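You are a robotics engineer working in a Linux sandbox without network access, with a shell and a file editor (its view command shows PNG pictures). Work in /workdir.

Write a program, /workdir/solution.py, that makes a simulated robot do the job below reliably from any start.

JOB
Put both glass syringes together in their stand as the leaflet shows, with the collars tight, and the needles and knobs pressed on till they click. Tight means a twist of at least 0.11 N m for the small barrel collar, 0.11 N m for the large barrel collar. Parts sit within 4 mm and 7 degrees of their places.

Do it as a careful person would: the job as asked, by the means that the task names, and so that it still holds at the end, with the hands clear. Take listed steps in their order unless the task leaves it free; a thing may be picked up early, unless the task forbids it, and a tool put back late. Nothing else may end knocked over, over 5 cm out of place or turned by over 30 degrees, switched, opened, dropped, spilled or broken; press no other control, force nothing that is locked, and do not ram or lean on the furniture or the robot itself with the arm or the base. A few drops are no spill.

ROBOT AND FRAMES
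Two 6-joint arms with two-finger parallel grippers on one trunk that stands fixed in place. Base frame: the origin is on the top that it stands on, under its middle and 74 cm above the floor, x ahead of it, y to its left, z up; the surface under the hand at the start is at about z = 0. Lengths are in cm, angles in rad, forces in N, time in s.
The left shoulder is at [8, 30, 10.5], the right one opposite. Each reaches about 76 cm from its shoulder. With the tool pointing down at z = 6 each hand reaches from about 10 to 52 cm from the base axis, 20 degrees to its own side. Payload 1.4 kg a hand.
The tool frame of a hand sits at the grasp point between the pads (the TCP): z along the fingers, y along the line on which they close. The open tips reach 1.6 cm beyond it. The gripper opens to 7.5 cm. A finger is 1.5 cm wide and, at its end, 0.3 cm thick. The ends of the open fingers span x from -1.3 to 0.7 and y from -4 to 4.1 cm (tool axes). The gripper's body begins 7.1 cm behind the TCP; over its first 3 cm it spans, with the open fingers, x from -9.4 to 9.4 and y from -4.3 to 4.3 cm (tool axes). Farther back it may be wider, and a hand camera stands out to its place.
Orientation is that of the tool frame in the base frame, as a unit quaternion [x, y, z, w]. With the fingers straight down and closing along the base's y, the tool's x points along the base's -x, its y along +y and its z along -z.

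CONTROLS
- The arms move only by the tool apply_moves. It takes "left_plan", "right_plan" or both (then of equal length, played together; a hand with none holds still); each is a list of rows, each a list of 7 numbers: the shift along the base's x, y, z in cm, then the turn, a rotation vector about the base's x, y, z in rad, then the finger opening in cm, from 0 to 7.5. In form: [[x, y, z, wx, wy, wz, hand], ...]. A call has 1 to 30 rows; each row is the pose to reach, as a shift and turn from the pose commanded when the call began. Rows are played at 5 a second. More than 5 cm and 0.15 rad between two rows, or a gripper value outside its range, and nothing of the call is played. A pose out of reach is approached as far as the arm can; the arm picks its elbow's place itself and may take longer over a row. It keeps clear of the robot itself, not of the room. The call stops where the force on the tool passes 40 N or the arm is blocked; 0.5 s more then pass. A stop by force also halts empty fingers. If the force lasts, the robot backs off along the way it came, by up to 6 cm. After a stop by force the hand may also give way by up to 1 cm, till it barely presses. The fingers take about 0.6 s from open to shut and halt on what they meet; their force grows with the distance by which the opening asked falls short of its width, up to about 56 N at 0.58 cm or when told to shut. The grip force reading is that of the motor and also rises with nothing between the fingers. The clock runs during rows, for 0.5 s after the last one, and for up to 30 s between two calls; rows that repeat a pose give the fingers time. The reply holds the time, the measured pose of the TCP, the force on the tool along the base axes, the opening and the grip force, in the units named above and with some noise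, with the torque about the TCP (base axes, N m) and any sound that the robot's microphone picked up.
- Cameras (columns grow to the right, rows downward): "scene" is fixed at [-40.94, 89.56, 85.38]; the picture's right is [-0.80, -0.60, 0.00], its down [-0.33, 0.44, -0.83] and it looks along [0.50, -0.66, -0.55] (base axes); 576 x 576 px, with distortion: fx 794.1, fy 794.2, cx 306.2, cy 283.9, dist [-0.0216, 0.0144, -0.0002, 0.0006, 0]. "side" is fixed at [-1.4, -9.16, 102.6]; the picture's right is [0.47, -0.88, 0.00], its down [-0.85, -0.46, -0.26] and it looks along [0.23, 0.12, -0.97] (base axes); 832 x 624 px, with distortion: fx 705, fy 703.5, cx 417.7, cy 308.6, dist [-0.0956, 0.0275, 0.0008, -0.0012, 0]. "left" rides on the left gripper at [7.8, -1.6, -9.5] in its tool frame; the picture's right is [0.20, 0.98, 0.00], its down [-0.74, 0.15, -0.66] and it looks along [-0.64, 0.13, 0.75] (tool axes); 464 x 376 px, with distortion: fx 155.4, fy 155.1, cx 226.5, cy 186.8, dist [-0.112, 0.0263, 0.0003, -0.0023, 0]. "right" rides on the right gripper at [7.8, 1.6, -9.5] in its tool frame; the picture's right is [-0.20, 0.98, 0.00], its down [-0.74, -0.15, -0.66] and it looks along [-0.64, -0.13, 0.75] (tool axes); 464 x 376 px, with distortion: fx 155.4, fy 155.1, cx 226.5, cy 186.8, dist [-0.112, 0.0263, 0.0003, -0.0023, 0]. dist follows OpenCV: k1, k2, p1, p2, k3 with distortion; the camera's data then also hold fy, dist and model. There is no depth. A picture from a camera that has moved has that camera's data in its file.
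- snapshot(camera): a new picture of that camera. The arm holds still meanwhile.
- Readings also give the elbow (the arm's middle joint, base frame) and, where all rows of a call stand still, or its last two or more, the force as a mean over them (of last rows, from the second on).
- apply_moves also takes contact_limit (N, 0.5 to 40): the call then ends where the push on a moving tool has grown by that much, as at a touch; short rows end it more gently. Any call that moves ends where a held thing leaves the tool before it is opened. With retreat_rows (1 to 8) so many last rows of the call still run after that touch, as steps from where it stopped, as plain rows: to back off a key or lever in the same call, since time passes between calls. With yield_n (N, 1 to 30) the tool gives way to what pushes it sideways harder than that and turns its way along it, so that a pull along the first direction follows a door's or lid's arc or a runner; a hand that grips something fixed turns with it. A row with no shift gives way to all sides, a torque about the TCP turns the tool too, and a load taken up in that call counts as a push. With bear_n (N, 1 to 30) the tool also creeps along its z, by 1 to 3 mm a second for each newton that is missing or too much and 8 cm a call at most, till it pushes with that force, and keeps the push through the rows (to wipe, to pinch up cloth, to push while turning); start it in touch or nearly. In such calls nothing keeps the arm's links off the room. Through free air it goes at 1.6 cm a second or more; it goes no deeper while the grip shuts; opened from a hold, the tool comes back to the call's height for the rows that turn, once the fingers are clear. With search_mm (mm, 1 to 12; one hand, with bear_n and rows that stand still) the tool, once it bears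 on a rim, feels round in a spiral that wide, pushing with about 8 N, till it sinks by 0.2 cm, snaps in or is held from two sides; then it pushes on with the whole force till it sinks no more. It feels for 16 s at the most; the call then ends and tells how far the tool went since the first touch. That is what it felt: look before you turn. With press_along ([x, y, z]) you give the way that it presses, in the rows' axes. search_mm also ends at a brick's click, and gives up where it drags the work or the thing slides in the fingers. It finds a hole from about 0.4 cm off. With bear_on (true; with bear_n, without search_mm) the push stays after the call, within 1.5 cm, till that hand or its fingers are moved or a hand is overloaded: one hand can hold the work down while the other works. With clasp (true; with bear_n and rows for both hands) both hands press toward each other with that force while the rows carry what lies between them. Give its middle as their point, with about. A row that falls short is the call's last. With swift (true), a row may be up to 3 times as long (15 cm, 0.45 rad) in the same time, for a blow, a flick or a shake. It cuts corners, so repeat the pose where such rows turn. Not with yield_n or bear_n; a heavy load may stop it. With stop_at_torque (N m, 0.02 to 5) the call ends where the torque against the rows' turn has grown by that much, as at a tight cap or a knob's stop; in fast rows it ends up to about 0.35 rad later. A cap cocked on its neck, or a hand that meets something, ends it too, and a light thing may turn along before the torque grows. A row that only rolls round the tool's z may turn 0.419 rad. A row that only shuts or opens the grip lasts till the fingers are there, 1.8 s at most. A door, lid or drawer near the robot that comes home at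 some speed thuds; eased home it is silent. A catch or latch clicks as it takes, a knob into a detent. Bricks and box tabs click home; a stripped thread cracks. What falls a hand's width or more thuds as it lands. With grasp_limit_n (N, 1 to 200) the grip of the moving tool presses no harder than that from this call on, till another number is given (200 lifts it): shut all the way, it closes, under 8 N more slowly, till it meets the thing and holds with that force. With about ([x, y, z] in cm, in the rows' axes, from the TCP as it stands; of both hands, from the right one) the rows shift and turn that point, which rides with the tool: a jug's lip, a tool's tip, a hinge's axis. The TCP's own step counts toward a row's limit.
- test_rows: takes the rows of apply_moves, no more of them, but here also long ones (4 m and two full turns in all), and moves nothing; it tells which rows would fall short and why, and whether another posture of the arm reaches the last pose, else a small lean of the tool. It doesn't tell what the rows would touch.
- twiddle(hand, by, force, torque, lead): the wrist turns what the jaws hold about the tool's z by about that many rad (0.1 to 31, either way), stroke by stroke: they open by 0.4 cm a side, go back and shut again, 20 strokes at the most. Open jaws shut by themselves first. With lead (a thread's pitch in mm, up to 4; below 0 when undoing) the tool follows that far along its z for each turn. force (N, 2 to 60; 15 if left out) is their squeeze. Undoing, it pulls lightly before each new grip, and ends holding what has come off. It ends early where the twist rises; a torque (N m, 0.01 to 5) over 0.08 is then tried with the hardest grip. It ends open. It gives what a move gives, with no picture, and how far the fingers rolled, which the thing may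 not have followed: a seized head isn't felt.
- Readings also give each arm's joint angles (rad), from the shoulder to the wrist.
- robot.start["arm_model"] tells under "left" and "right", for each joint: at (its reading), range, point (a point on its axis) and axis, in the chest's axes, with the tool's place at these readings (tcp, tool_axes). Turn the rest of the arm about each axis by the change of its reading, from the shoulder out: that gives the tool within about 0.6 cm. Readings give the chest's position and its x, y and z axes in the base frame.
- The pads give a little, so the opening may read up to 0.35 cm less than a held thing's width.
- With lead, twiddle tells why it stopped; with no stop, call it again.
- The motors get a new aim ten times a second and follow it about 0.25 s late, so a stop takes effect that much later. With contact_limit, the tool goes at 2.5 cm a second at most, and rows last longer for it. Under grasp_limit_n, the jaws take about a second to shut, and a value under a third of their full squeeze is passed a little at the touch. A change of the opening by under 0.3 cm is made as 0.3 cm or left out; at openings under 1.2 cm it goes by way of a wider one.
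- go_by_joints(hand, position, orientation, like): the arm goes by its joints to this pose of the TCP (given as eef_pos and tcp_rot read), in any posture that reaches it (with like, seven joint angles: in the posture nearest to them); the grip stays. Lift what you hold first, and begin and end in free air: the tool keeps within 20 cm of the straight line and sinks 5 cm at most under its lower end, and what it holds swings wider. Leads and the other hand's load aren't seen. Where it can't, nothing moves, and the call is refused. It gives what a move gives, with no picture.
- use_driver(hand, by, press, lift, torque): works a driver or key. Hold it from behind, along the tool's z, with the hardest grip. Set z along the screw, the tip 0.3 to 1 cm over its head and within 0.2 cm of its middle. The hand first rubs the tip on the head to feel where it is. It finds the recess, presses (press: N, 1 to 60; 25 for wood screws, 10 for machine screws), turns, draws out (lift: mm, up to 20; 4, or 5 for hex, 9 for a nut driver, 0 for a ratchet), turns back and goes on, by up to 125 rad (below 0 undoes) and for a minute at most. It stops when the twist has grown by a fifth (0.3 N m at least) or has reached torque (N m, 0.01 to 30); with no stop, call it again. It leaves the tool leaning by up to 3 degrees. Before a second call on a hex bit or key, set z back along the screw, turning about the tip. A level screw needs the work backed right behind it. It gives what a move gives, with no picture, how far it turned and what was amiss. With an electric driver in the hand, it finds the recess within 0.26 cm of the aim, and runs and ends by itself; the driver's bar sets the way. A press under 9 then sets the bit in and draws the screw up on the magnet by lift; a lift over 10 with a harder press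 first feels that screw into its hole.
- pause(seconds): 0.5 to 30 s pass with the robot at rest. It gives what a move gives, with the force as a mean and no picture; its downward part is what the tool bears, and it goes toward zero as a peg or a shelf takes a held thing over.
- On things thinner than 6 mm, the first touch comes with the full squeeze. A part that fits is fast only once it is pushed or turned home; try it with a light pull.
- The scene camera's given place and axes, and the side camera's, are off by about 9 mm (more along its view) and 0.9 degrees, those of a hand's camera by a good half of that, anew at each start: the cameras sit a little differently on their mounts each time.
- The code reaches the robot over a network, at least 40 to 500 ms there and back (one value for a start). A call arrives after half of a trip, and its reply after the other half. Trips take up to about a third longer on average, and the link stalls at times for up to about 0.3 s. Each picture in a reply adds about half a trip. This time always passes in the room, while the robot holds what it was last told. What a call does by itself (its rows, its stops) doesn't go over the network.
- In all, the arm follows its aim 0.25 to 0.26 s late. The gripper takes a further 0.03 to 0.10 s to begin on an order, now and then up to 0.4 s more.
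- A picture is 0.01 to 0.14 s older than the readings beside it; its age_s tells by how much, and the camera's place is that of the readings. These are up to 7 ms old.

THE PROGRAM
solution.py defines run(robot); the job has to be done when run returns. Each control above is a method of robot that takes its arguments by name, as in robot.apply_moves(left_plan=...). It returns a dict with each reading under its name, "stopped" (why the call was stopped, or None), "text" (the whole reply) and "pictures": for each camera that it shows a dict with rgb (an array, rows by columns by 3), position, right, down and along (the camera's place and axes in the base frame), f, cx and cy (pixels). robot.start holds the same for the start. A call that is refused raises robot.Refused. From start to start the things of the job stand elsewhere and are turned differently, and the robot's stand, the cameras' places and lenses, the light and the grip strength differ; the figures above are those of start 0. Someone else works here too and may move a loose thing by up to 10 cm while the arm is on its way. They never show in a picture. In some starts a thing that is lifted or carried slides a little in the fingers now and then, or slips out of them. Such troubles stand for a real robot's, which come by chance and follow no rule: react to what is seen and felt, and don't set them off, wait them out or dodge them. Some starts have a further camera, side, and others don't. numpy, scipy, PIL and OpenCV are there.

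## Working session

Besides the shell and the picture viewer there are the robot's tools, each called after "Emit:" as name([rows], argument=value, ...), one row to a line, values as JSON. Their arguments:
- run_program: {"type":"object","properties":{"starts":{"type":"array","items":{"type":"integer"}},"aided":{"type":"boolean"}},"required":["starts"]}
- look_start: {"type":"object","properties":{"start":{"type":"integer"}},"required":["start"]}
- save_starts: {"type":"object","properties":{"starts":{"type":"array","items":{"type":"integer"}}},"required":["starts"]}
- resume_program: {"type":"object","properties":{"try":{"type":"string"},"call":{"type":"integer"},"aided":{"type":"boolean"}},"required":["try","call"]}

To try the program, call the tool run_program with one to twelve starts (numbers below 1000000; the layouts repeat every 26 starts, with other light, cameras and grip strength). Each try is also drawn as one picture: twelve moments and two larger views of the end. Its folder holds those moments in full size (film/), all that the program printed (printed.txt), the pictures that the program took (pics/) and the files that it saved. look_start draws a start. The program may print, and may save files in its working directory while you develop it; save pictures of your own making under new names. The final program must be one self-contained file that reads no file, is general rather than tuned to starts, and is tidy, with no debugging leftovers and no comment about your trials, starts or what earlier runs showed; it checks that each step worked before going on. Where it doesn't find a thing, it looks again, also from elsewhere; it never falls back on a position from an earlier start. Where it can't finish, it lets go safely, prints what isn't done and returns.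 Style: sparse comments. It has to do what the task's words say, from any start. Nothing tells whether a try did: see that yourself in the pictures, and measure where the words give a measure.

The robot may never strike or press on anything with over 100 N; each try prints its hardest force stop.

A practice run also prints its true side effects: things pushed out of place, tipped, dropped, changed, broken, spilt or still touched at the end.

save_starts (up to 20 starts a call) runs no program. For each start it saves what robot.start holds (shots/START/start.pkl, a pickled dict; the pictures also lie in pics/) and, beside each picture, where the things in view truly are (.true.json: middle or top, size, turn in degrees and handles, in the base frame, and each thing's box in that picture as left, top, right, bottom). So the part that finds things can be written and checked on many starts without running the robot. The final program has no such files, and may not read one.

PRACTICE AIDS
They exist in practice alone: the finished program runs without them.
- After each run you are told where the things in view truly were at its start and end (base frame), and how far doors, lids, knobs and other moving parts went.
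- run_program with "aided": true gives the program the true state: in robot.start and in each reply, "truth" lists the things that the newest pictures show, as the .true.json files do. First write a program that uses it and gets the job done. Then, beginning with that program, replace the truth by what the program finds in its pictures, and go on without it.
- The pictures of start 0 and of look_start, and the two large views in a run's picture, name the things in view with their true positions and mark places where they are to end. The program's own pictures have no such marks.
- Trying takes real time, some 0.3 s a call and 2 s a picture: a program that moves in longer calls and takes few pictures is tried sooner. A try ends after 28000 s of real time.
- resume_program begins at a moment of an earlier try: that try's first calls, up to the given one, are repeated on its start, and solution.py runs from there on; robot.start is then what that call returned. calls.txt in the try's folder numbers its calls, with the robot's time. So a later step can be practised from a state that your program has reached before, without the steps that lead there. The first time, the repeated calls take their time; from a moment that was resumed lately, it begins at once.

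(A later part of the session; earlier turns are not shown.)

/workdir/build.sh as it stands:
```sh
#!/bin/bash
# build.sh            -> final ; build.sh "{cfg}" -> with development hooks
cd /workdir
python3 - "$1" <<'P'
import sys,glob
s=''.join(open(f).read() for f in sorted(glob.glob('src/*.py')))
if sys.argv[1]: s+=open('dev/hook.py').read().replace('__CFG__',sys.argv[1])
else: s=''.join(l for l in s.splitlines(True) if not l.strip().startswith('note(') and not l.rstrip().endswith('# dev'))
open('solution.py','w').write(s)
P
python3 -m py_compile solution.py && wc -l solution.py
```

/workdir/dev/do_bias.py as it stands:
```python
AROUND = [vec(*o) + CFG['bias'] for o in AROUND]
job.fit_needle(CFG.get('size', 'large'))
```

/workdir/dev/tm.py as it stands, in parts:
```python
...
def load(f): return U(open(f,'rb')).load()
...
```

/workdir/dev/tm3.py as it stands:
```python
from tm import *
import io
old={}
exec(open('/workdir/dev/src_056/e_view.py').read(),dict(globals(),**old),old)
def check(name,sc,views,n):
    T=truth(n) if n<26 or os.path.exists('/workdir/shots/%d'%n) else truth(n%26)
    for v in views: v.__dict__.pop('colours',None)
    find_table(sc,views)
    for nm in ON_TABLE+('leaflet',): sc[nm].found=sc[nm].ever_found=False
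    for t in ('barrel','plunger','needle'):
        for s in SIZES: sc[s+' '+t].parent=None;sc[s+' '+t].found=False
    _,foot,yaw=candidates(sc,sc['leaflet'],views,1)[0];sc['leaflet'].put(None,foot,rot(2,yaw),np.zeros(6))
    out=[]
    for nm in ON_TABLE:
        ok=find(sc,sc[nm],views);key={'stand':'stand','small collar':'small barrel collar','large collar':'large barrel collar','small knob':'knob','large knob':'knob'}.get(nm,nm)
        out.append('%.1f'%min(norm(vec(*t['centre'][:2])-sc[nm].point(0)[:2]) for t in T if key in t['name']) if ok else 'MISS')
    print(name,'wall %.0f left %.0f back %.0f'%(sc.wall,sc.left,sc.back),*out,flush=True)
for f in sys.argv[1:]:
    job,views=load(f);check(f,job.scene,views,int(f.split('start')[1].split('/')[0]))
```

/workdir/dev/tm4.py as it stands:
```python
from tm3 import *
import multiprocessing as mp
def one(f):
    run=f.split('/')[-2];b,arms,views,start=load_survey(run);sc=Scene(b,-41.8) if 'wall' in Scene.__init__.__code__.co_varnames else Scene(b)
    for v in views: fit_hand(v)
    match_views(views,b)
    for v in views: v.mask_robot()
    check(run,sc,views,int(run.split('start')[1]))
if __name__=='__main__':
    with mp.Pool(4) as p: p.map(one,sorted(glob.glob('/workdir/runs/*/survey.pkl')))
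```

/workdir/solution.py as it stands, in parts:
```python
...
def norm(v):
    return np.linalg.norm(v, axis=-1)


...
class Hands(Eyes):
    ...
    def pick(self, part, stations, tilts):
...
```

```bash
cd /workdir/dev && OMP_NUM_THREADS=1 timeout 560 python3 tm4.py 2>&1 | tail -20 | sort
```

```text
017_start26 wall -50 left 64 back 66 0.5 0.5 0.7 MISS 0.4 0.4 0.5 0.5
017_start28 wall -71 left 46 back 69 1.6 1.5 1.5 1.6 1.5 1.5 1.5 1.5
017_start29 wall -79 left 35 back 68 2.5 2.6 2.4 2.4 2.6 2.6 2.6 2.5
017_start32 wall -42 left 64 back 66 0.5 0.5 0.7 0.8 0.6 0.7 0.5 0.5
017_start36 wall -42 left 64 back 72 0.6 0.5 0.6 0.7 0.5 0.5 0.4 0.5
017_start45 wall -65 left 50 back 66 0.0 0.2 0.1 0.1 0.1 0.1 0.2 MISS
017_start46 wall -71 left 46 back 70 0.7 0.5 0.8 0.6 0.4 0.5 0.4 0.8
017_start48 wall -42 left 64 back 70 1.1 1.3 1.1 1.0 1.2 1.0 1.5 1.3
018_start26 wall -52 left 64 back 66 0.7 0.6 0.7 0.6 0.5 0.5 0.5 0.5
018_start28 wall -71 left 46 back 69 1.3 1.5 1.3 1.3 1.5 1.4 1.5 1.4
018_start30 wall -62 left 55 back 71 0.2 0.5 0.3 0.1 0.3 0.3 0.5 0.4
018_start35 wall -46 left 64 back 70 0.6 0.7 0.6 0.7 0.7 0.7 0.7 0.8
018_start36 wall -42 left 64 back 72 0.7 0.6 0.6 0.7 0.7 0.6 0.7 0.6
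018_start44 wall -52 left 64 back 70 2.9 0.5 0.2 0.2 0.4 0.3 0.3 0.4
018_start46 wall -71 left 46 back 71 0.6 0.5 0.9 0.5 0.4 0.3 0.7 0.3
018_start49 wall -52 left 64 back 66 0.7 0.8 0.8 0.7 0.8 0.7 0.8 0.8
```

```bash
cd /workdir && ./build.sh && grep -cE "note\(|# dev|__CFG__|truth|open\(|pickle" solution.py; cp solution.py dev/final_063.py; rm -rf dev/src_063; cp -r src dev/src_063; diff dev/final_056.py solution.py | grep -c '^[<>]'
```

```text
2198 solution.py
0
80
```

Emit:
run_program(starts=[124,125,126,127,128,129,130,131,132,133,134,135], aided=false)

```text
start 124: the program ran to its end; ended at 1472 s after 931 calls; force stops 0; side effects: none; picture: runs/063_start124/film.png
truly, at the start (base frame, cm): syringe stand middle [36.0, -12.3, 5.9], turned 119.0 degrees; small syringe barrel middle [35.2, 14.8, 4.1], turned -63.0 degrees; small syringe plunger middle [41.0, -35.6, 5.2], turned -116.0 degrees; large syringe barrel middle [39.8, 5.9, 4.7], turned -63.0 degrees; large syringe plunger middle [36.6, -44.6, 5.8], turned -116.0 degrees; capped syringe needle middle [16.0, 6.5, 3.8], turned -122.0 degrees; small barrel collar middle [20.0, -22.8, 0.7], turned -70.0 degrees; thumb knob middle [20.5, -54.5, 0.8], turned -153.0 degrees; capped syringe needle middle [12.9, 1.3, 3.8], turned -122.0 degrees; large barrel collar middle [28.7, -40.5, 0.7], turned -91.0 degrees; thumb knob middle [50.4, -40.4, 0.8], turned 70.0 degrees; barrel block middle [37.5, 10.4, 1.7], turned -63.0 degrees; plunger block middle [38.8, -40.1, 0.8], turned -116.0 degrees; needle block middle [14.4, 3.9, 2.2], turned -122.0 degrees
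truly, at the end (base frame, cm): syringe stand middle [35.2, -6.9, 5.9], turned 118.0 degrees; small syringe barrel middle [37.7, -11.2, 12.3], turned -85.0 degrees; small syringe plunger middle [37.7, -11.2, 14.5], turned -79.0 degrees; large syringe barrel middle [32.8, -2.4, 12.9], turned -78.0 degrees; large syringe plunger middle [32.8, -2.4, 15.1], turned -50.0 degrees; small barrel collar middle [37.7, -11.2, 15.9], turned -115.0 degrees; thumb knob middle [37.7, -11.2, 19.0], turned -63.0 degrees; large barrel collar middle [32.8, -2.4, 17.1], turned -25.0 degrees; thumb knob middle [32.8, -2.4, 20.2], turned 130.0 degrees; plunger block middle [38.7, -40.0, 0.8], turned -116.0 degrees; capped suture tube middle [7.0, 70.1, 3.9], turned -90.0 degrees; barrel block middle [37.5, 10.4, 1.7], turned -63.0 degrees; small spirit vial middle [7.0, 76.9, 3.9], turned -90.0 degrees
Both syringes are assembled.

start 125: the program ran to its end; ended at 1276 s after 899 calls; force stops 0; side effects: none; picture: runs/063_start125/film.png
truly, at the start (base frame, cm): syringe stand middle [34.6, 12.1, 5.9], turned 6.0 degrees; small syringe barrel middle [36.8, 36.8, 4.1], turned -70.0 degrees; small syringe plunger middle [36.1, -2.2, 5.2], turned -102.0 degrees; large syringe barrel middle [40.2, 27.4, 4.7], turned -70.0 degrees; large syringe plunger middle [34.1, -12.0, 5.8], turned -102.0 degrees; capped syringe needle middle [26.0, 35.9, 3.8], turned -90.0 degrees; small barrel collar middle [22.4, -6.5, 0.7], turned -120.0 degrees; thumb knob middle [42.3, 2.0, 0.8], turned -99.0 degrees; capped syringe needle middle [26.0, 29.9, 3.8], turned -90.0 degrees; large barrel collar middle [27.5, -17.5, 0.7], turned -70.0 degrees; thumb knob middle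 [35.6, -30.4, 0.8], turned 99.0 degrees; barrel block middle [38.5, 32.1, 1.7], turned -70.0 degrees; needle block middle [26.0, 32.9, 2.2], turned -90.0 degrees; plunger block middle [35.1, -7.1, 0.8], turned -102.0 degrees; leaflet middle [58.3, -4.4, 13.3], turned -92.0 degrees
truly, at the end (base frame, cm): syringe stand middle [34.6, 12.1, 5.9], turned 6.0 degrees; small syringe barrel middle [29.6, 11.6, 12.3], turned -123.0 degrees; small syringe plunger middle [29.6, 11.6, 14.5], turned -96.0 degrees; large syringe barrel middle [39.5, 12.6, 12.9], turned -93.0 degrees; large syringe plunger middle [39.5, 12.6, 15.1], turned -79.0 degrees; small barrel collar middle [29.6, 11.6, 15.9], turned -92.0 degrees; thumb knob middle [39.5, 12.6, 20.2], turned -144.0 degrees; capped syringe needle middle [29.6, 11.6, 6.1], turned -143.0 degrees; large barrel collar middle [39.5, 12.6, 17.1], turned 5.0 degrees; thumb knob middle [29.6, 11.6, 19.0], turned 159.0 degrees; needle block middle [26.1, 33.0, 2.2], turned -91.0 degrees; barrel block middle [38.5, 32.1, 1.7], turned -70.0 degrees; plunger block middle [35.2, -7.0, 0.8], turned -102.0 degrees
place collar (large): the left hand fell short
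Both syringes are assembled.

start 126: the program ran to its end; ended at 1106 s after 831 calls; force stops 0; side effects: none; picture: runs/063_start126/film.png
truly, at the start (base frame, cm): syringe stand middle [42.1, 16.7, 5.9], turned 75.0 degrees; small syringe barrel middle [42.8, 49.8, 4.1], turned -103.0 degrees; small syringe plunger middle [36.8, -0.9, 5.2], turned -78.0 degrees; large syringe barrel middle [40.7, 40.1, 4.7], turned -103.0 degrees; large syringe plunger middle [38.9, -10.7, 5.8], turned -78.0 degrees; capped syringe needle middle [23.1, 42.1, 3.8], turned -84.0 degrees; small barrel collar middle [23.6, 10.6, 0.7], turned -73.0 degrees; thumb knob middle [55.4, -5.5, 0.8], turned -63.0 degrees; capped syringe needle middle [23.7, 36.2, 3.8], turned -84.0 degrees; thumb knob middle [17.0, -16.8, 0.8], turned 52.0 degrees; barrel block middle [41.8, 45.0, 1.7], turned -103.0 degrees; needle block middle [23.4, 39.2, 2.2], turned -84.0 degrees; leaflet middle [62.0, 23.4, 13.3], turned -92.0 degrees; plunger block middle [37.8, -5.8, 0.8], turned -78.0 degrees
truly, at the end (base frame, cm): syringe stand middle [42.1, 16.7, 5.9], turned 74.0 degrees; small syringe barrel middle [40.8, 11.9, 12.3], turned -167.0 degrees; small syringe plunger middle [40.9, 11.9, 14.5], turned -69.0 degrees; large syringe barrel middle [43.5, 21.5, 12.9], turned -131.0 degrees; large syringe plunger middle [43.5, 21.5, 15.1], turned -39.0 degrees; capped syringe needle middle [40.8, 11.9, 6.1], turned -126.0 degrees; small barrel collar middle [40.8, 11.9, 15.9], turned -52.0 degrees; thumb knob middle [43.5, 21.5, 20.2], turned -55.0 degrees; capped syringe needle middle [43.5, 21.5, 6.1], turned -129.0 degrees; large barrel collar middle [43.5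, 21.5, 17.1], turned -48.0 degrees; thumb knob middle [40.9, 11.9, 19.0], turned 97.0 degrees; needle block middle [23.3, 39.2, 2.2], turned -84.0 degrees; barrel block middle [41.7, 44.9, 1.7], turned -103.0 degrees; plunger block middle [37.8, -5.7, 0.8], turned -78.0 degrees; leaflet middle [62.0, 23.4, 13.3], turned -92.0 degrees
Both syringes are assembled.

start 127: the program ran to its end; ended at 1350 s after 922 calls; force stops 0; side effects: none; picture: runs/063_start127/film.png
truly, at the start (base frame, cm): syringe stand middle [27.8, 5.6, 5.9], turned 93.0 degrees; small syringe barrel middle [39.0, 28.5, 4.1], turned -81.0 degrees; small syringe plunger middle [34.6, -11.9, 5.2], turned -117.0 degrees; large syringe barrel middle [40.5, 18.6, 4.7], turned -81.0 degrees; large syringe plunger middle [30.1, -20.8, 5.8], turned -117.0 degrees; capped syringe needle middle [27.9, 29.2, 3.8], turned -99.0 degrees; small barrel collar middle [22.8, -14.0, 0.7], turned -88.0 degrees; thumb knob middle [38.1, 9.7, 0.8], turned -49.0 degrees; capped syringe needle middle [26.9, 23.2, 3.8], turned -99.0 degrees; large barrel collar middle [17.5, -8.7, 0.7], turned -101.0 degrees; thumb knob middle [39.2, -2.8, 0.8], turned 47.0 degrees; barrel block middle [39.8, 23.6, 1.7], turned -81.0 degrees; needle block middle [27.4, 26.2, 2.2], turned -99.0 degrees; plunger block middle [32.3, -16.3, 0.8], turned -117.0 degrees; leaflet middle [56.1, 9.7, 13.3], turned -89.0 degrees
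truly, at the end (base frame, cm): syringe stand middle [27.8, 5.6, 5.9], turned 93.0 degrees; small syringe barrel middle [28.2, 0.6, 12.3], turned -135.0 degrees; small syringe plunger middle [28.2, 0.6, 14.5], turned -90.0 degrees; large syringe barrel middle [27.6, 10.5, 12.9], turned -110.0 degrees; large syringe plunger middle [27.6, 10.5, 15.1], turned -77.0 degrees; capped syringe needle middle [27.6, 10.5, 6.1], turned -151.0 degrees; small barrel collar middle [28.2, 0.6, 15.9], turned -74.0 degrees; thumb knob middle [27.6, 10.5, 20.2], turned -19.0 degrees; capped syringe needle middle [28.2, 0.6, 6.1], turned -153.0 degrees; large barrel collar middle [27.6, 10.5, 17.1], turned -70.0 degrees; thumb knob middle [28.2, 0.6, 19.0], turned 47.0 degrees; needle block middle [27.4, 26.2, 2.2], turned -99.0 degrees; plunger block middle [32.3, -16.4, 0.8], turned -118.0 degrees; barrel block middle [39.7, 23.6, 1.7], turned -81.0 degrees
fit knob (small): the small knob is not where it was
Both syringes are assembled.

start 128: the program ran to its end; ended at 1323 s after 871 calls; force stops 0; side effects: none; picture: runs/063_start128/film.png
truly, at the start (base frame, cm): syringe stand middle [39.1, 2.4, 5.9], turned -171.0 degrees; small syringe barrel middle [37.3, 24.9, 4.1], turned -78.0 degrees; small syringe plunger middle [44.3, -15.9, 5.2], turned -66.0 degrees; large syringe barrel middle [39.5, 15.1, 4.7], turned -78.0 degrees; large syringe plunger middle [48.3, -25.0, 5.8], turned -66.0 degrees; capped syringe needle middle [28.2, 24.1, 3.8], turned -113.0 degrees; small barrel collar middle [33.7, -8.4, 0.7], turned -92.0 degrees; thumb knob middle [25.9, -10.7, 0.8], turned -154.0 degrees; capped syringe needle middle [25.8,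 18.6, 3.8], turned -113.0 degrees; large barrel collar middle [27.9, -26.9, 0.7], turned -99.0 degrees; thumb knob middle [39.6, -36.8, 0.8], turned 79.0 degrees; barrel block middle [38.4, 20.0, 1.7], turned -78.0 degrees; plunger block middle [46.3, -20.4, 0.8], turned -66.0 degrees; needle block middle [27.0, 21.4, 2.2], turned -113.0 degrees; leaflet middle [63.2, -3.6, 13.3], turned -90.0 degrees
truly, at the end (base frame, cm): syringe stand middle [39.1, 2.4, 5.9], turned -171.0 degrees; small syringe barrel middle [44.1, 3.2, 12.3], turned -116.0 degrees; small syringe plunger middle [44.1, 3.2, 14.5], turned -52.0 degrees; large syringe barrel middle [34.2, 1.7, 12.9], turned -99.0 degrees; large syringe plunger middle [34.2, 1.7, 15.1], turned -29.0 degrees; capped syringe needle middle [34.2, 1.7, 6.2], turned -154.0 degrees; small barrel collar middle [44.1, 3.2, 15.9], turned -145.0 degrees; thumb knob middle [34.3, 1.7, 20.2], turned -131.0 degrees; capped syringe needle middle [44.1, 3.2, 6.1], turned -129.0 degrees; large barrel collar middle [34.2, 1.7, 17.1], turned -55.0 degrees; thumb knob middle [44.0, 3.2, 19.0], turned 123.0 degrees; needle block middle [27.0, 21.3, 2.2], turned -113.0 degrees; barrel block middle [38.3, 20.0, 1.7], turned -77.0 degrees; plunger block middle [46.1, -20.4, 0.8], turned -66.0 degrees
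Both syringes are assembled.

start 129: the program ran to its end; ended at 1411 s after 942 calls; force stops 0; side effects: none; picture: runs/063_start129/film.png
truly, at the start (base frame, cm): syringe stand middle [33.3, 4.8, 5.9], turned -176.0 degrees; small syringe barrel middle [44.8, 35.5, 4.1], turned -84.0 degrees; small syringe plunger middle [34.6, -17.3, 5.2], turned -95.0 degrees; large syringe barrel middle [45.7, 25.5, 4.7], turned -84.0 degrees; large syringe plunger middle [33.7, -27.2, 5.8], turned -95.0 degrees; capped syringe needle middle [25.1, 26.7, 3.8], turned -94.0 degrees; small barrel collar middle [16.9, -0.5, 0.7], turned -123.0 degrees; thumb knob middle [38.6, -6.9, 0.8], turned 135.0 degrees; capped syringe needle middle [24.7, 20.7, 3.8], turned -94.0 degrees; large barrel collar middle [15.7, -10.7, 0.7], turned -66.0 degrees; thumb knob middle [44.4, -9.0, 0.8], turned -22.0 degrees; barrel block middle [45.3, 30.5, 1.7], turned -84.0 degrees; plunger block middle [34.1, -22.2, 0.8], turned -95.0 degrees; needle block middle [24.9, 23.7, 2.2], turned -94.0 degrees; leaflet middle [60.8, 4.5, 13.3], turned -89.0 degrees
truly, at the end (base frame, cm): syringe stand middle [33.3, 4.8, 5.9], turned -176.0 degrees; small syringe barrel middle [38.4, 5.2, 12.3], turned -130.0 degrees; small syringe plunger middle [38.4, 5.1, 14.5], turned -73.0 degrees; large syringe barrel middle [28.4, 4.4, 12.9], turned -128.0 degrees; large syringe plunger middle [28.4, 4.4, 15.1], turned -47.0 degrees; capped syringe needle middle [28.4, 4.4, 6.1], turned -167.0 degrees; small barrel collar middle [38.4, 5.2, 15.9], turned -93.0 degrees; thumb knob middle [38.4, 5.2, 19.0], turned 129.0 degrees; capped syringe needle middle [38.4, 5.2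, 6.1], turned -126.0 degrees; large barrel collar middle [28.4, 4.4, 17.1], turned -40.0 degrees; thumb knob middle [28.4, 4.4, 20.2], turned -29.0 degrees; plunger block middle [34.1, -22.2, 0.8], turned -95.0 degrees; needle block middle [24.9, 23.7, 2.2], turned -94.0 degrees; barrel block middle [45.2, 30.5, 1.7], turned -84.0 degrees
Both syringes are assembled.

start 130: the program ran to its end; ended at 1218 s after 876 calls; force stops 0; side effects: none; picture: runs/063_start130/film.png
truly, at the start (base frame, cm): syringe stand middle [11.4, 13.0, 5.9], turned 177.0 degrees; small syringe barrel middle [34.7, 39.1, 4.1], turned -74.0 degrees; small syringe plunger middle [34.0, -9.6, 5.2], turned -103.0 degrees; large syringe barrel middle [37.5, 29.5, 4.7], turned -74.0 degrees; large syringe plunger middle [31.8, -19.3, 5.8], turned -103.0 degrees; capped syringe needle middle [24.4, 30.2, 3.8], turned -113.0 degrees; small barrel collar middle [20.7, -11.4, 0.7], turned -62.0 degrees; thumb knob middle [41.0, -13.3, 0.8], turned 22.0 degrees; capped syringe needle middle [22.0, 24.7, 3.8], turned -113.0 degrees; large barrel collar middle [13.5, -8.1, 0.7], turned -57.0 degrees; thumb knob middle [30.1, -27.3, 0.8], turned -23.0 degrees; barrel block middle [36.1, 34.3, 1.7], turned -74.0 degrees; needle block middle [23.2, 27.5, 2.2], turned -113.0 degrees; plunger block middle [32.9, -14.5, 0.8], turned -103.0 degrees; leaflet middle [56.1, -2.0, 13.3], turned -90.0 degrees
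truly, at the end (base frame, cm): syringe stand middle [11.4, 13.0, 5.9], turned 177.0 degrees; small syringe barrel middle [16.4, 12.7, 12.3], turned -151.0 degrees; small syringe plunger middle [16.5, 12.7, 14.5], turned -110.0 degrees; large syringe barrel middle [6.3, 13.2, 12.9], turned -160.0 degrees; large syringe plunger middle [6.3, 13.2, 15.1], turned -132.0 degrees; capped syringe needle middle [6.3, 13.2, 6.2], turned 138.0 degrees; small barrel collar middle [16.4, 12.7, 15.9], turned -56.0 degrees; thumb knob middle [16.4, 12.7, 19.0], turned 7.0 degrees; capped syringe needle middle [16.4, 12.7, 6.1], turned 178.0 degrees; large barrel collar middle [6.3, 13.2, 17.1], turned -63.0 degrees; thumb knob middle [6.3, 13.2, 20.2], turned 59.0 degrees; barrel block middle [36.1, 34.3, 1.7], turned -74.0 degrees; needle block middle [23.2, 27.5, 2.2], turned -113.0 degrees; plunger block middle [32.9, -14.3, 0.8], turned -103.0 degrees
Both syringes are assembled.

start 131: the program ran to its end; ended at 1584 s after 1004 calls; force stops 0; side effects: none; picture: runs/063_start131/film.png
truly, at the start (base frame, cm): syringe stand middle [37.1, -11.5, 5.9], turned -168.0 degrees; small syringe barrel middle [40.9, 12.6, 4.1], turned -56.0 degrees; small syringe plunger middle [39.9, -36.4, 5.2], turned -97.0 degrees; large syringe barrel middle [46.5, 4.3, 4.7], turned -56.0 degrees; large syringe plunger middle [38.7, -46.4, 5.8], turned -97.0 degrees; capped syringe needle middle [15.4, 8.1, 3.8], turned -94.0 degrees; small barrel collar middle [25.6, -28.4, 0.7], turned -78.0 degrees; thumb knob middle [32.0, -43.4, 0.8], turned 147.0 degrees; capped syringe needle middle [14.9, 2.1, 3.8], turned -94.0 degrees; large barrel collar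 middle [39.3, -25.9, 0.7], turned -64.0 degrees; thumb knob middle [20.3, -45.6, 0.8], turned -109.0 degrees; plunger block middle [39.3, -41.4, 0.8], turned -97.0 degrees; barrel block middle [43.7, 8.5, 1.7], turned -56.0 degrees; leaflet middle [62.7, -19.1, 13.3], turned -88.0 degrees; needle block middle [15.1, 5.1, 2.2], turned -94.0 degrees
truly, at the end (base frame, cm): syringe stand middle [37.1, -11.5, 5.9], turned -168.0 degrees; small syringe barrel middle [42.1, -10.5, 12.3], turned -87.0 degrees; small syringe plunger middle [42.1, -10.4, 14.5], turned -60.0 degrees; large syringe barrel middle [32.2, -12.4, 12.9], turned -67.0 degrees; large syringe plunger middle [32.2, -12.4, 15.1], turned -45.0 degrees; capped syringe needle middle [32.2, -12.4, 6.1], turned -130.0 degrees; small barrel collar middle [42.1, -10.5, 15.9], turned -27.0 degrees; thumb knob middle [32.2, -12.4, 20.2], turned -160.0 degrees; capped syringe needle middle [42.1, -10.5, 6.1], turned -128.0 degrees; large barrel collar middle [32.2, -12.4, 17.1], turned -43.0 degrees; thumb knob middle [42.1, -10.4, 19.0], turned -27.0 degrees; plunger block middle [39.2, -41.3, 0.8], turned -97.0 degrees
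tighten collar (small): the right hand does not get to its place
Both syringes are assembled.

start 132: the program ran to its end; ended at 1752 s after 1364 calls; force stops 0; side effects: none; picture: runs/063_start132/film.png
truly, at the start (base frame, cm): syringe stand middle [18.6, -9.1, 5.9], turned 179.0 degrees; small syringe barrel middle [37.0, 3.1, 4.1], turned -98.0 degrees; small syringe plunger middle [43.5, -30.1, 5.2], turned -78.0 degrees; large syringe barrel middle [35.7, -6.8, 4.7], turned -98.0 degrees; large syringe plunger middle [45.5, -39.9, 5.8], turned -78.0 degrees; capped syringe needle middle [19.2, 10.0, 3.8], turned -74.0 degrees; small barrel collar middle [27.3, -21.3, 0.7], turned -71.0 degrees; thumb knob middle [35.2, -44.0, 0.8], turned -72.0 degrees; capped syringe needle middle [20.8, 4.2, 3.8], turned -74.0 degrees; large barrel collar middle [18.6, -35.1, 0.7], turned -85.0 degrees; thumb knob middle [35.8, -18.6, 0.8], turned 179.0 degrees; needle block middle [20.0, 7.1, 2.2], turned -74.0 degrees; barrel block middle [36.3, -1.8, 1.7], turned -98.0 degrees; plunger block middle [44.5, -35.0, 0.8], turned -78.0 degrees
truly, at the end (base frame, cm): syringe stand middle [18.6, -9.1, 5.9], turned 179.0 degrees; small syringe barrel middle [23.6, -9.3, 12.3], turned -120.0 degrees; small syringe plunger middle [23.6, -9.3, 14.5], turned -24.0 degrees; large syringe barrel middle [13.7, -9.0, 12.9], turned -130.0 degrees; large syringe plunger middle [13.7, -9.0, 15.1], turned 10.0 degrees; capped syringe needle middle [23.6, -9.3, 6.1], turned -111.0 degrees; small barrel collar middle [23.6, -9.3, 15.9], turned -40.0 degrees; thumb knob middle [13.7, -9.0, 20.2], turned 25.0 degrees; capped syringe needle middle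 [13.7, -9.0, 6.1], turned -88.0 degrees; large barrel collar middle [13.7, -9.0, 17.1], turned 41.0 degrees; thumb knob middle [23.6, -9.3, 19.0], turned -151.0 degrees; plunger block middle [44.4, -34.9, 0.8], turned -79.0 degrees; needle block middle [20.2, 6.8, 2.2], turned -74.0 degrees
fit needle (large): the large barrel did not click into the large needle
Both syringes are assembled.

start 133: the program ran to its end; ended at 1255 s after 850 calls; force stops 0; side effects: none; picture: runs/063_start133/film.png
truly, at the start (base frame, cm): syringe stand middle [33.3, -18.4, 5.9], turned 13.0 degrees; small syringe barrel middle [40.3, 7.1, 4.1], turned -114.0 degrees; small syringe plunger middle [43.3, -45.2, 5.2], turned -108.0 degrees; large syringe barrel middle [36.3, -2.0, 4.7], turned -114.0 degrees; large syringe plunger middle [40.3, -54.7, 5.8], turned -108.0 degrees; capped syringe needle middle [19.8, 1.7, 3.8], turned -82.0 degrees; small barrel collar middle [22.6, -32.8, 0.7], turned -82.0 degrees; thumb knob middle [39.0, -34.7, 0.8], turned -85.0 degrees; capped syringe needle middle [20.6, -4.2, 3.8], turned -82.0 degrees; large barrel collar middle [33.1, -38.3, 0.7], turned -75.0 degrees; thumb knob middle [15.9, -44.4, 0.8], turned 95.0 degrees; plunger block middle [41.8, -50.0, 0.8], turned -108.0 degrees; leaflet middle [62.1, -14.0, 13.3], turned -86.0 degrees; barrel block middle [38.3, 2.6, 1.7], turned -114.0 degrees; needle block middle [20.2, -1.2, 2.2], turned -82.0 degrees
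truly, at the end (base frame, cm): syringe stand middle [33.3, -18.4, 5.9], turned 13.0 degrees; small syringe barrel middle [28.5, -19.5, 12.3], turned -148.0 degrees; small syringe plunger middle [28.4, -19.5, 14.5], turned -69.0 degrees; large syringe barrel middle [38.2, -17.3, 12.9], turned -139.0 degrees; large syringe plunger middle [38.1, -17.4, 15.1], turned -51.0 degrees; capped syringe needle middle [28.5, -19.5, 6.1], turned -138.0 degrees; small barrel collar middle [28.5, -19.5, 15.9], turned -32.0 degrees; thumb knob middle [28.4, -19.5, 19.0], turned -55.0 degrees; capped syringe needle middle [38.2, -17.3, 6.1], turned -130.0 degrees; large barrel collar middle [38.2, -17.3, 17.1], turned -32.0 degrees; thumb knob middle [38.1, -17.4, 20.2], turned -160.0 degrees; plunger block middle [41.7, -49.9, 0.8], turned -108.0 degrees; capped suture tube middle [7.0, 60.1, 3.9], turned -90.0 degrees; small spirit vial middle [7.0, 66.9, 3.9], turned -90.0 degrees; small iodine vial middle [7.0, 73.9, 3.9], turned -90.0 degrees; leaflet middle [56.7, 72.6, 13.3], turned -90.0 degrees
Both syringes are assembled.

start 134: the program ran to its end; ended at 1305 s after 898 calls; force stops 0; side effects: none; picture: runs/063_start134/film.png
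truly, at the start (base frame, cm): syringe stand middle [28.5, -1.9, 5.9], turned 164.0 degrees; small syringe barrel middle [40.6, 21.0, 4.1], turned -82.0 degrees; small syringe plunger middle [37.0, -16.5, 5.2], turned -84.0 degrees; large syringe barrel middle [42.0, 11.0, 4.7], turned -82.0 degrees; large syringe plunger middle [38.1, -26.4, 5.8], turned -84.0 degrees; capped syringe needle middle [23.0, 24.3, 3.8], turned -80.0 degrees; small barrel collar middle [26.0, -14.6, 0.7], turned -74.0 degrees; thumb knob middle [22.1, -46.8, 0.8], turned -51.0 degrees; capped syringe needle middle [24.0, 18.4, 3.8], turned -80.0 degrees; large barrel collar middle [26.5, -27.2, 0.7], turned -63.0 degrees; thumb knob middle [30.0, -20.8, 0.8], turned 32.0 degrees; plunger block middle [37.6, -21.4, 0.8], turned -84.0 degrees; barrel block middle [41.3, 16.0, 1.7], turned -82.0 degrees; needle block middle [23.5, 21.3, 2.2], turned -80.0 degrees; leaflet middle [61.9, -3.4, 13.3], turned -90.0 degrees
truly, at the end (base frame, cm): syringe stand middle [28.5, -1.9, 5.9], turned 164.0 degrees; small syringe barrel middle [33.3, -3.2, 12.3], turned -124.0 degrees; small syringe plunger middle [33.3, -3.2, 14.5], turned -63.0 degrees; large syringe barrel middle [23.7, -0.5, 12.9], turned -113.0 degrees; large syringe plunger middle [23.8, -0.5, 15.1], turned -38.0 degrees; capped syringe needle middle [33.3, -3.2, 6.1], turned -149.0 degrees; small barrel collar middle [33.3, -3.2, 15.9], turned -69.0 degrees; thumb knob middle [23.8, -0.5, 20.2], turned 54.0 degrees; capped syringe needle middle [23.7, -0.5, 6.1], turned -125.0 degrees; large barrel collar middle [23.7, -0.5, 17.1], turned 3.0 degrees; thumb knob middle [33.3, -3.2, 19.0], turned 55.0 degrees; needle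 block middle [23.5, 21.3, 2.2], turned -80.0 degrees; plunger block middle [37.5, -21.4, 0.8], turned -84.0 degrees; barrel block middle [41.3, 16.0, 1.7], turned -82.0 degrees
Both syringes are assembled.

start 135: the program ran to its end; ended at 1196 s after 862 calls; force stops 0; side effects: none; picture: runs/063_start135/film.png
truly, at the start (base frame, cm): syringe stand middle [23.3, -15.1, 5.9], turned -29.0 degrees; small syringe barrel middle [35.3, 9.7, 4.1], turned -80.0 degrees; small syringe plunger middle [37.8, -32.5, 5.2], turned -108.0 degrees; large syringe barrel middle [37.0, -0.2, 4.7], turned -80.0 degrees; large syringe plunger middle [34.6, -42.0, 5.8], turned -108.0 degrees; capped syringe needle middle [19.7, 7.1, 3.8], turned -76.0 degrees; small barrel collar middle [23.8, -28.2, 0.7], turned -70.0 degrees; thumb knob middle [45.8, -6.6, 0.8], turned -48.0 degrees; capped syringe needle middle [21.1, 1.3, 3.8], turned -76.0 degrees; large barrel collar middle [18.2, -31.5, 0.7], turned -75.0 degrees; thumb knob middle [25.6, -39.5, 0.8], turned 84.0 degrees; plunger block middle [36.2, -37.2, 0.8], turned -108.0 degrees; leaflet middle [61.8, -18.1, 13.3], turned -90.0 degrees; barrel block middle [36.2, 4.7, 1.7], turned -80.0 degrees; needle block middle [20.4, 4.2, 2.2], turned -76.0 degrees
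truly, at the end (base frame, cm): syringe stand middle [23.3, -15.1, 5.9], turned -29.0 degrees; small syringe barrel middle [18.9, -12.7, 12.3], turned -80.0 degrees; small syringe plunger middle [18.8, -12.7, 14.5], turned -51.0 degrees; large syringe barrel middle [27.7, -17.5, 12.9], turned -95.0 degrees; large syringe plunger middle [27.7, -17.4, 15.1], turned -52.0 degrees; capped syringe needle middle [18.9, -12.7, 6.1], turned -93.0 degrees; small barrel collar middle [18.9, -12.8, 15.9], turned -4.0 degrees; thumb knob middle [18.8, -12.7, 19.0], turned -25.0 degrees; capped syringe needle middle [27.7, -17.5, 6.1], turned -106.0 degrees; large barrel collar middle [27.7, -17.5, 17.1], turned 23.0 degrees; thumb knob middle [27.7, -17.4, 20.2], turned 152.0 degrees; plunger block middle [36.1, -37.1, 0.8], turned -109.0 degrees
Both syringes are assembled.
```

```bash
cd /workdir && cmp solution.py runs/063_start124/solution.py && python3 - <<'P'
import cv2,glob,json,re,numpy as np
def proj(d,P):
    X=(np.array(P,float)-d['position'])@np.array([d['right'],d['down'],d['along']]).T
    k=np.array(d.get('dist',[0]*5),float);K=np.array([[d['f'],0,d['cx']],[0,d.get('fy',d['f']),d['cy']],[0,0,1]])
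    return cv2.projectPoints(X[None],np.zeros(3),np.zeros(3),K,k)[0][0,0],X
rows=[]
for s,P in ((124,(35.2,-6.9,8)),(125,(34.6,12.1,8))):
    F=sorted(glob.glob('runs/063_start%d/pics/*.json'%s),key=lambda f:int(re.findall(r'(\d+)_\w+\.json',f)[0]))[-4:]
    row=[]
    for f in F:
        d=json.load(open(f));u,X=proj(d,P);im=cv2.imread(f[:-4]+'png');r=int(np.clip(155*14/np.linalg.norm(X),60,170))
        im=cv2.copyMakeBorder(im,200,200,200,200,0);u=(u.clip(0,460)+200).astype(int)
        c=cv2.resize((255*(im[u[1]-r:u[1]+r,u[0]-r:u[0]+r]/255)**.75).astype(np.uint8),(340,340),interpolation=cv2.INTER_CUBIC)[::-1,::-1].copy()
        cv2.putText(c,'%d %s'%(s,f.split('/')[-1][:-5]),(4,16),0,.5,(0,255,255),1);row.append(c)
    rows.append(np.hstack(row))
cv2.imwrite('/tmp/tm.png',np.vstack(rows))
P
```

```text
(no output)
```

View /tmp/tm.png

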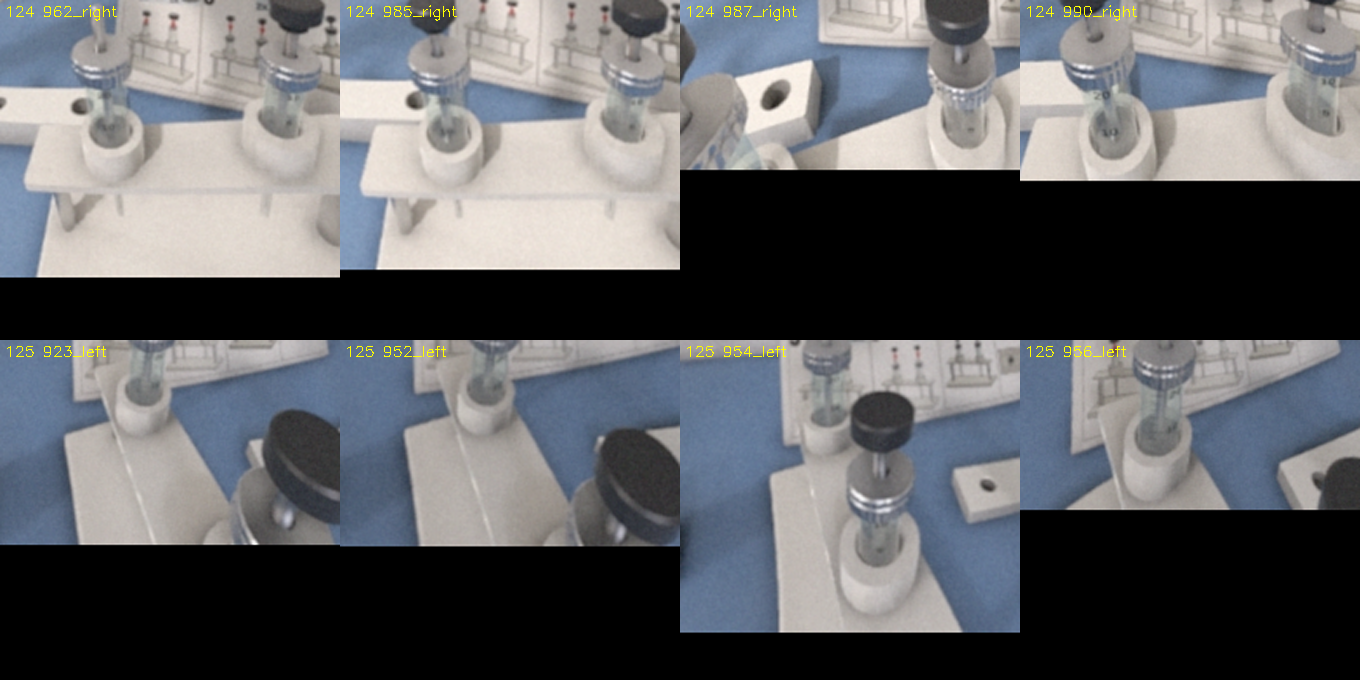

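View /workdir/runs/063_start124/film.png

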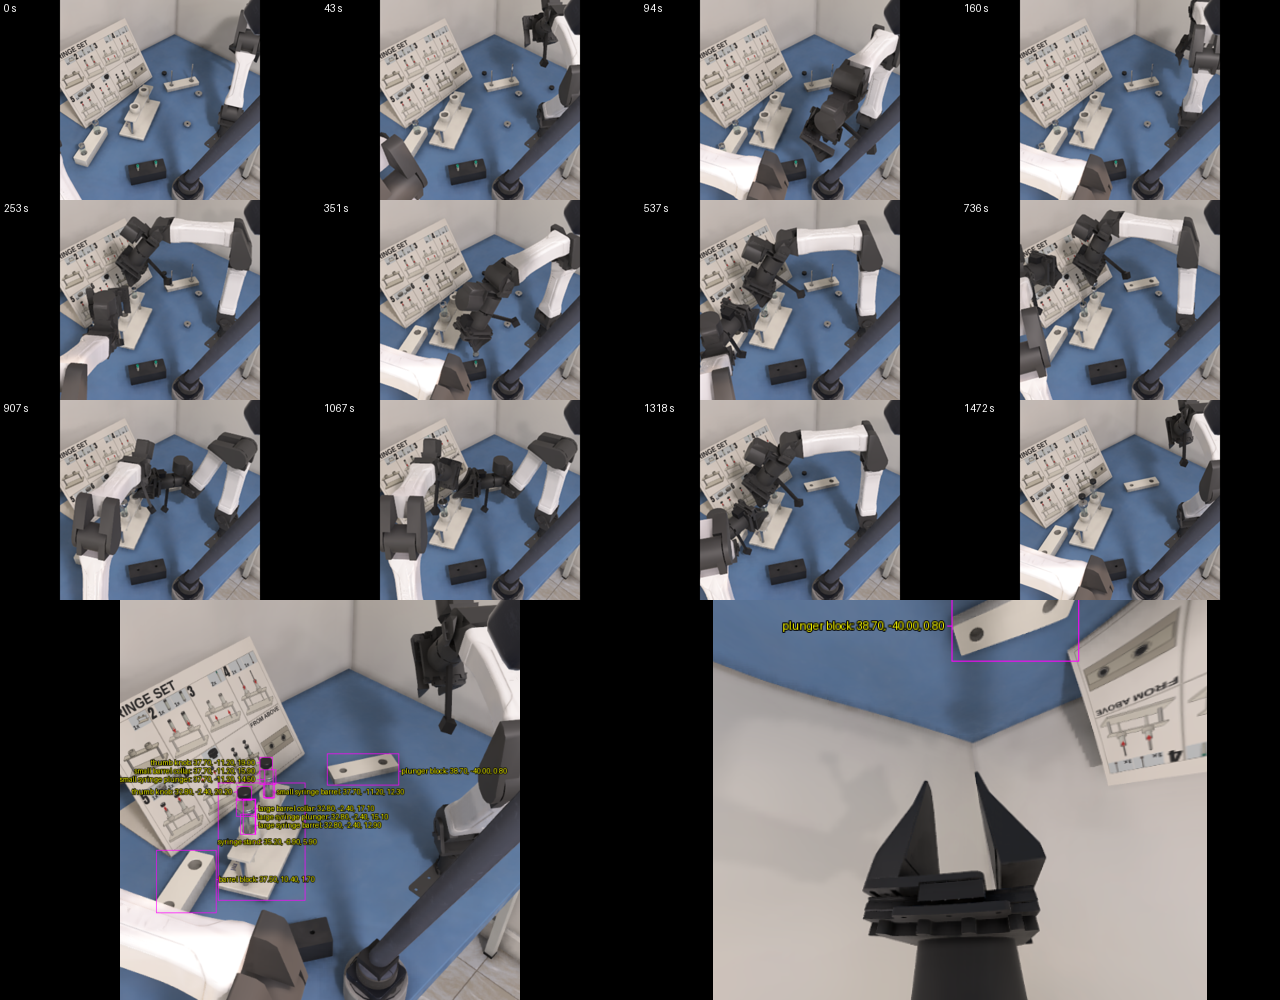

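```bash
cd /workdir && python3 - <<'P'
import cv2,glob,json,re,numpy as np
P=np.array((39.5,12.6,5.))
C=[]
for f in glob.glob('runs/063_start125/pics/*.json'):
    n=int(re.findall(r'(\d+)_\w+\.json',f)[0]);d=json.load(open(f))
    if n<420 or 'scene' in f or 'side' in f: continue
    X=(P-d['position'])@np.array([d['right'],d['down'],d['along']]).T
    if X[2]<.5*np.linalg.norm(X): continue
    K=np.array([[d['f'],0,d['cx']],[0,d.get('fy',d['f']),d['cy']],[0,0,1]])
    u=cv2.projectPoints(X[None],np.zeros(3),np.zeros(3),K,np.array(d['dist'],float))[0][0,0]
    v=np.array(d['position'])-P;side=abs(v@[-.105,.995,0])
    if 15<u[0]<450 and 12<u[1]<200: C.append((-side/max(v[2],1),n,f,u,np.linalg.norm(X)))
C.sort(key=lambda c:c[0]);pick=[]
for c in C:
    if all(abs(c[1]-p[1])>25 for p in pick): pick.append(c)
row=[]
for _,n,f,u,far in sorted(pick[:4],key=lambda c:c[1]):
    im=cv2.copyMakeBorder(cv2.imread(f[:-4]+'png'),200,200,200,200,0);r=int(155*9/far);u=(u+200).astype(int)
    c=cv2.resize(im[u[1]-r:u[1]+r,u[0]-r:u[0]+r],(320,320),interpolation=cv2.INTER_CUBIC)[::-1,::-1].copy()
    cv2.putText(c,f.split('/')[-1][:-5],(4,16),0,.5,(0,255,255),1);row.append(c)
cv2.imwrite('/tmp/tm.png',np.hstack(row))
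P
cmp solution.py dev/final_063.py && grep -nE "note\(|# dev|__CFG__|truth|open\(|pickle|[Ss]tart [0-9]" solution.py; grep -nE "^(import|from) |#" solution.py | grep -v -- "-----" | cut -c1-150
```

```text
2:import collections
3:import contextlib
4:import copy
5:import functools
6:import itertools
7:import math
9:import cv2
10:import numpy as np
11:from scipy.linalg import block_diag
12:from scipy.sparse.csgraph import dijkstra
13:from scipy.spatial.transform import Rotation
261:# Joint offsets (6), foot shift (3) and tilt (2), flex per N m (4), first joint's play, camera shift (3) and turn (3).
873:        grey = self.smooth[self.depth == 0] + 1  # the gripper gives the white balance
1518:# A place for a part's foot, the height it comes down from, what it may touch, how hard it presses, what hangs under it.
1520:# The point `tip` up a part's axis is to pass the point z, x of a holder.
```

View /tmp/tm.png

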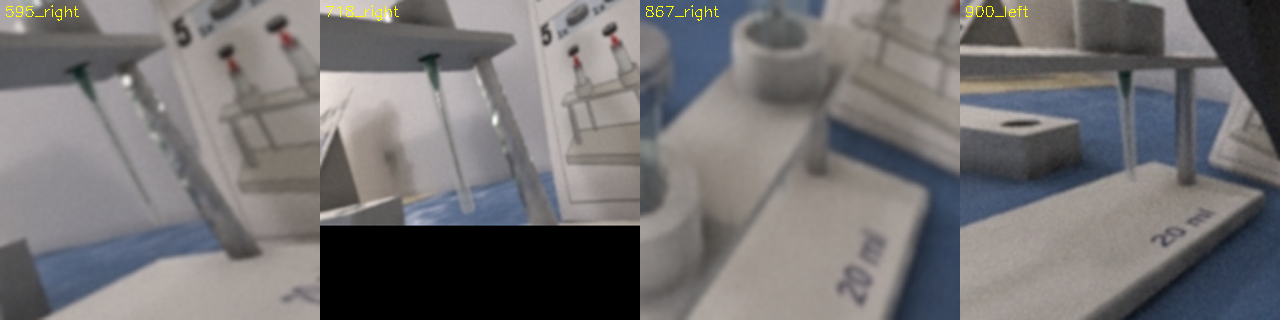

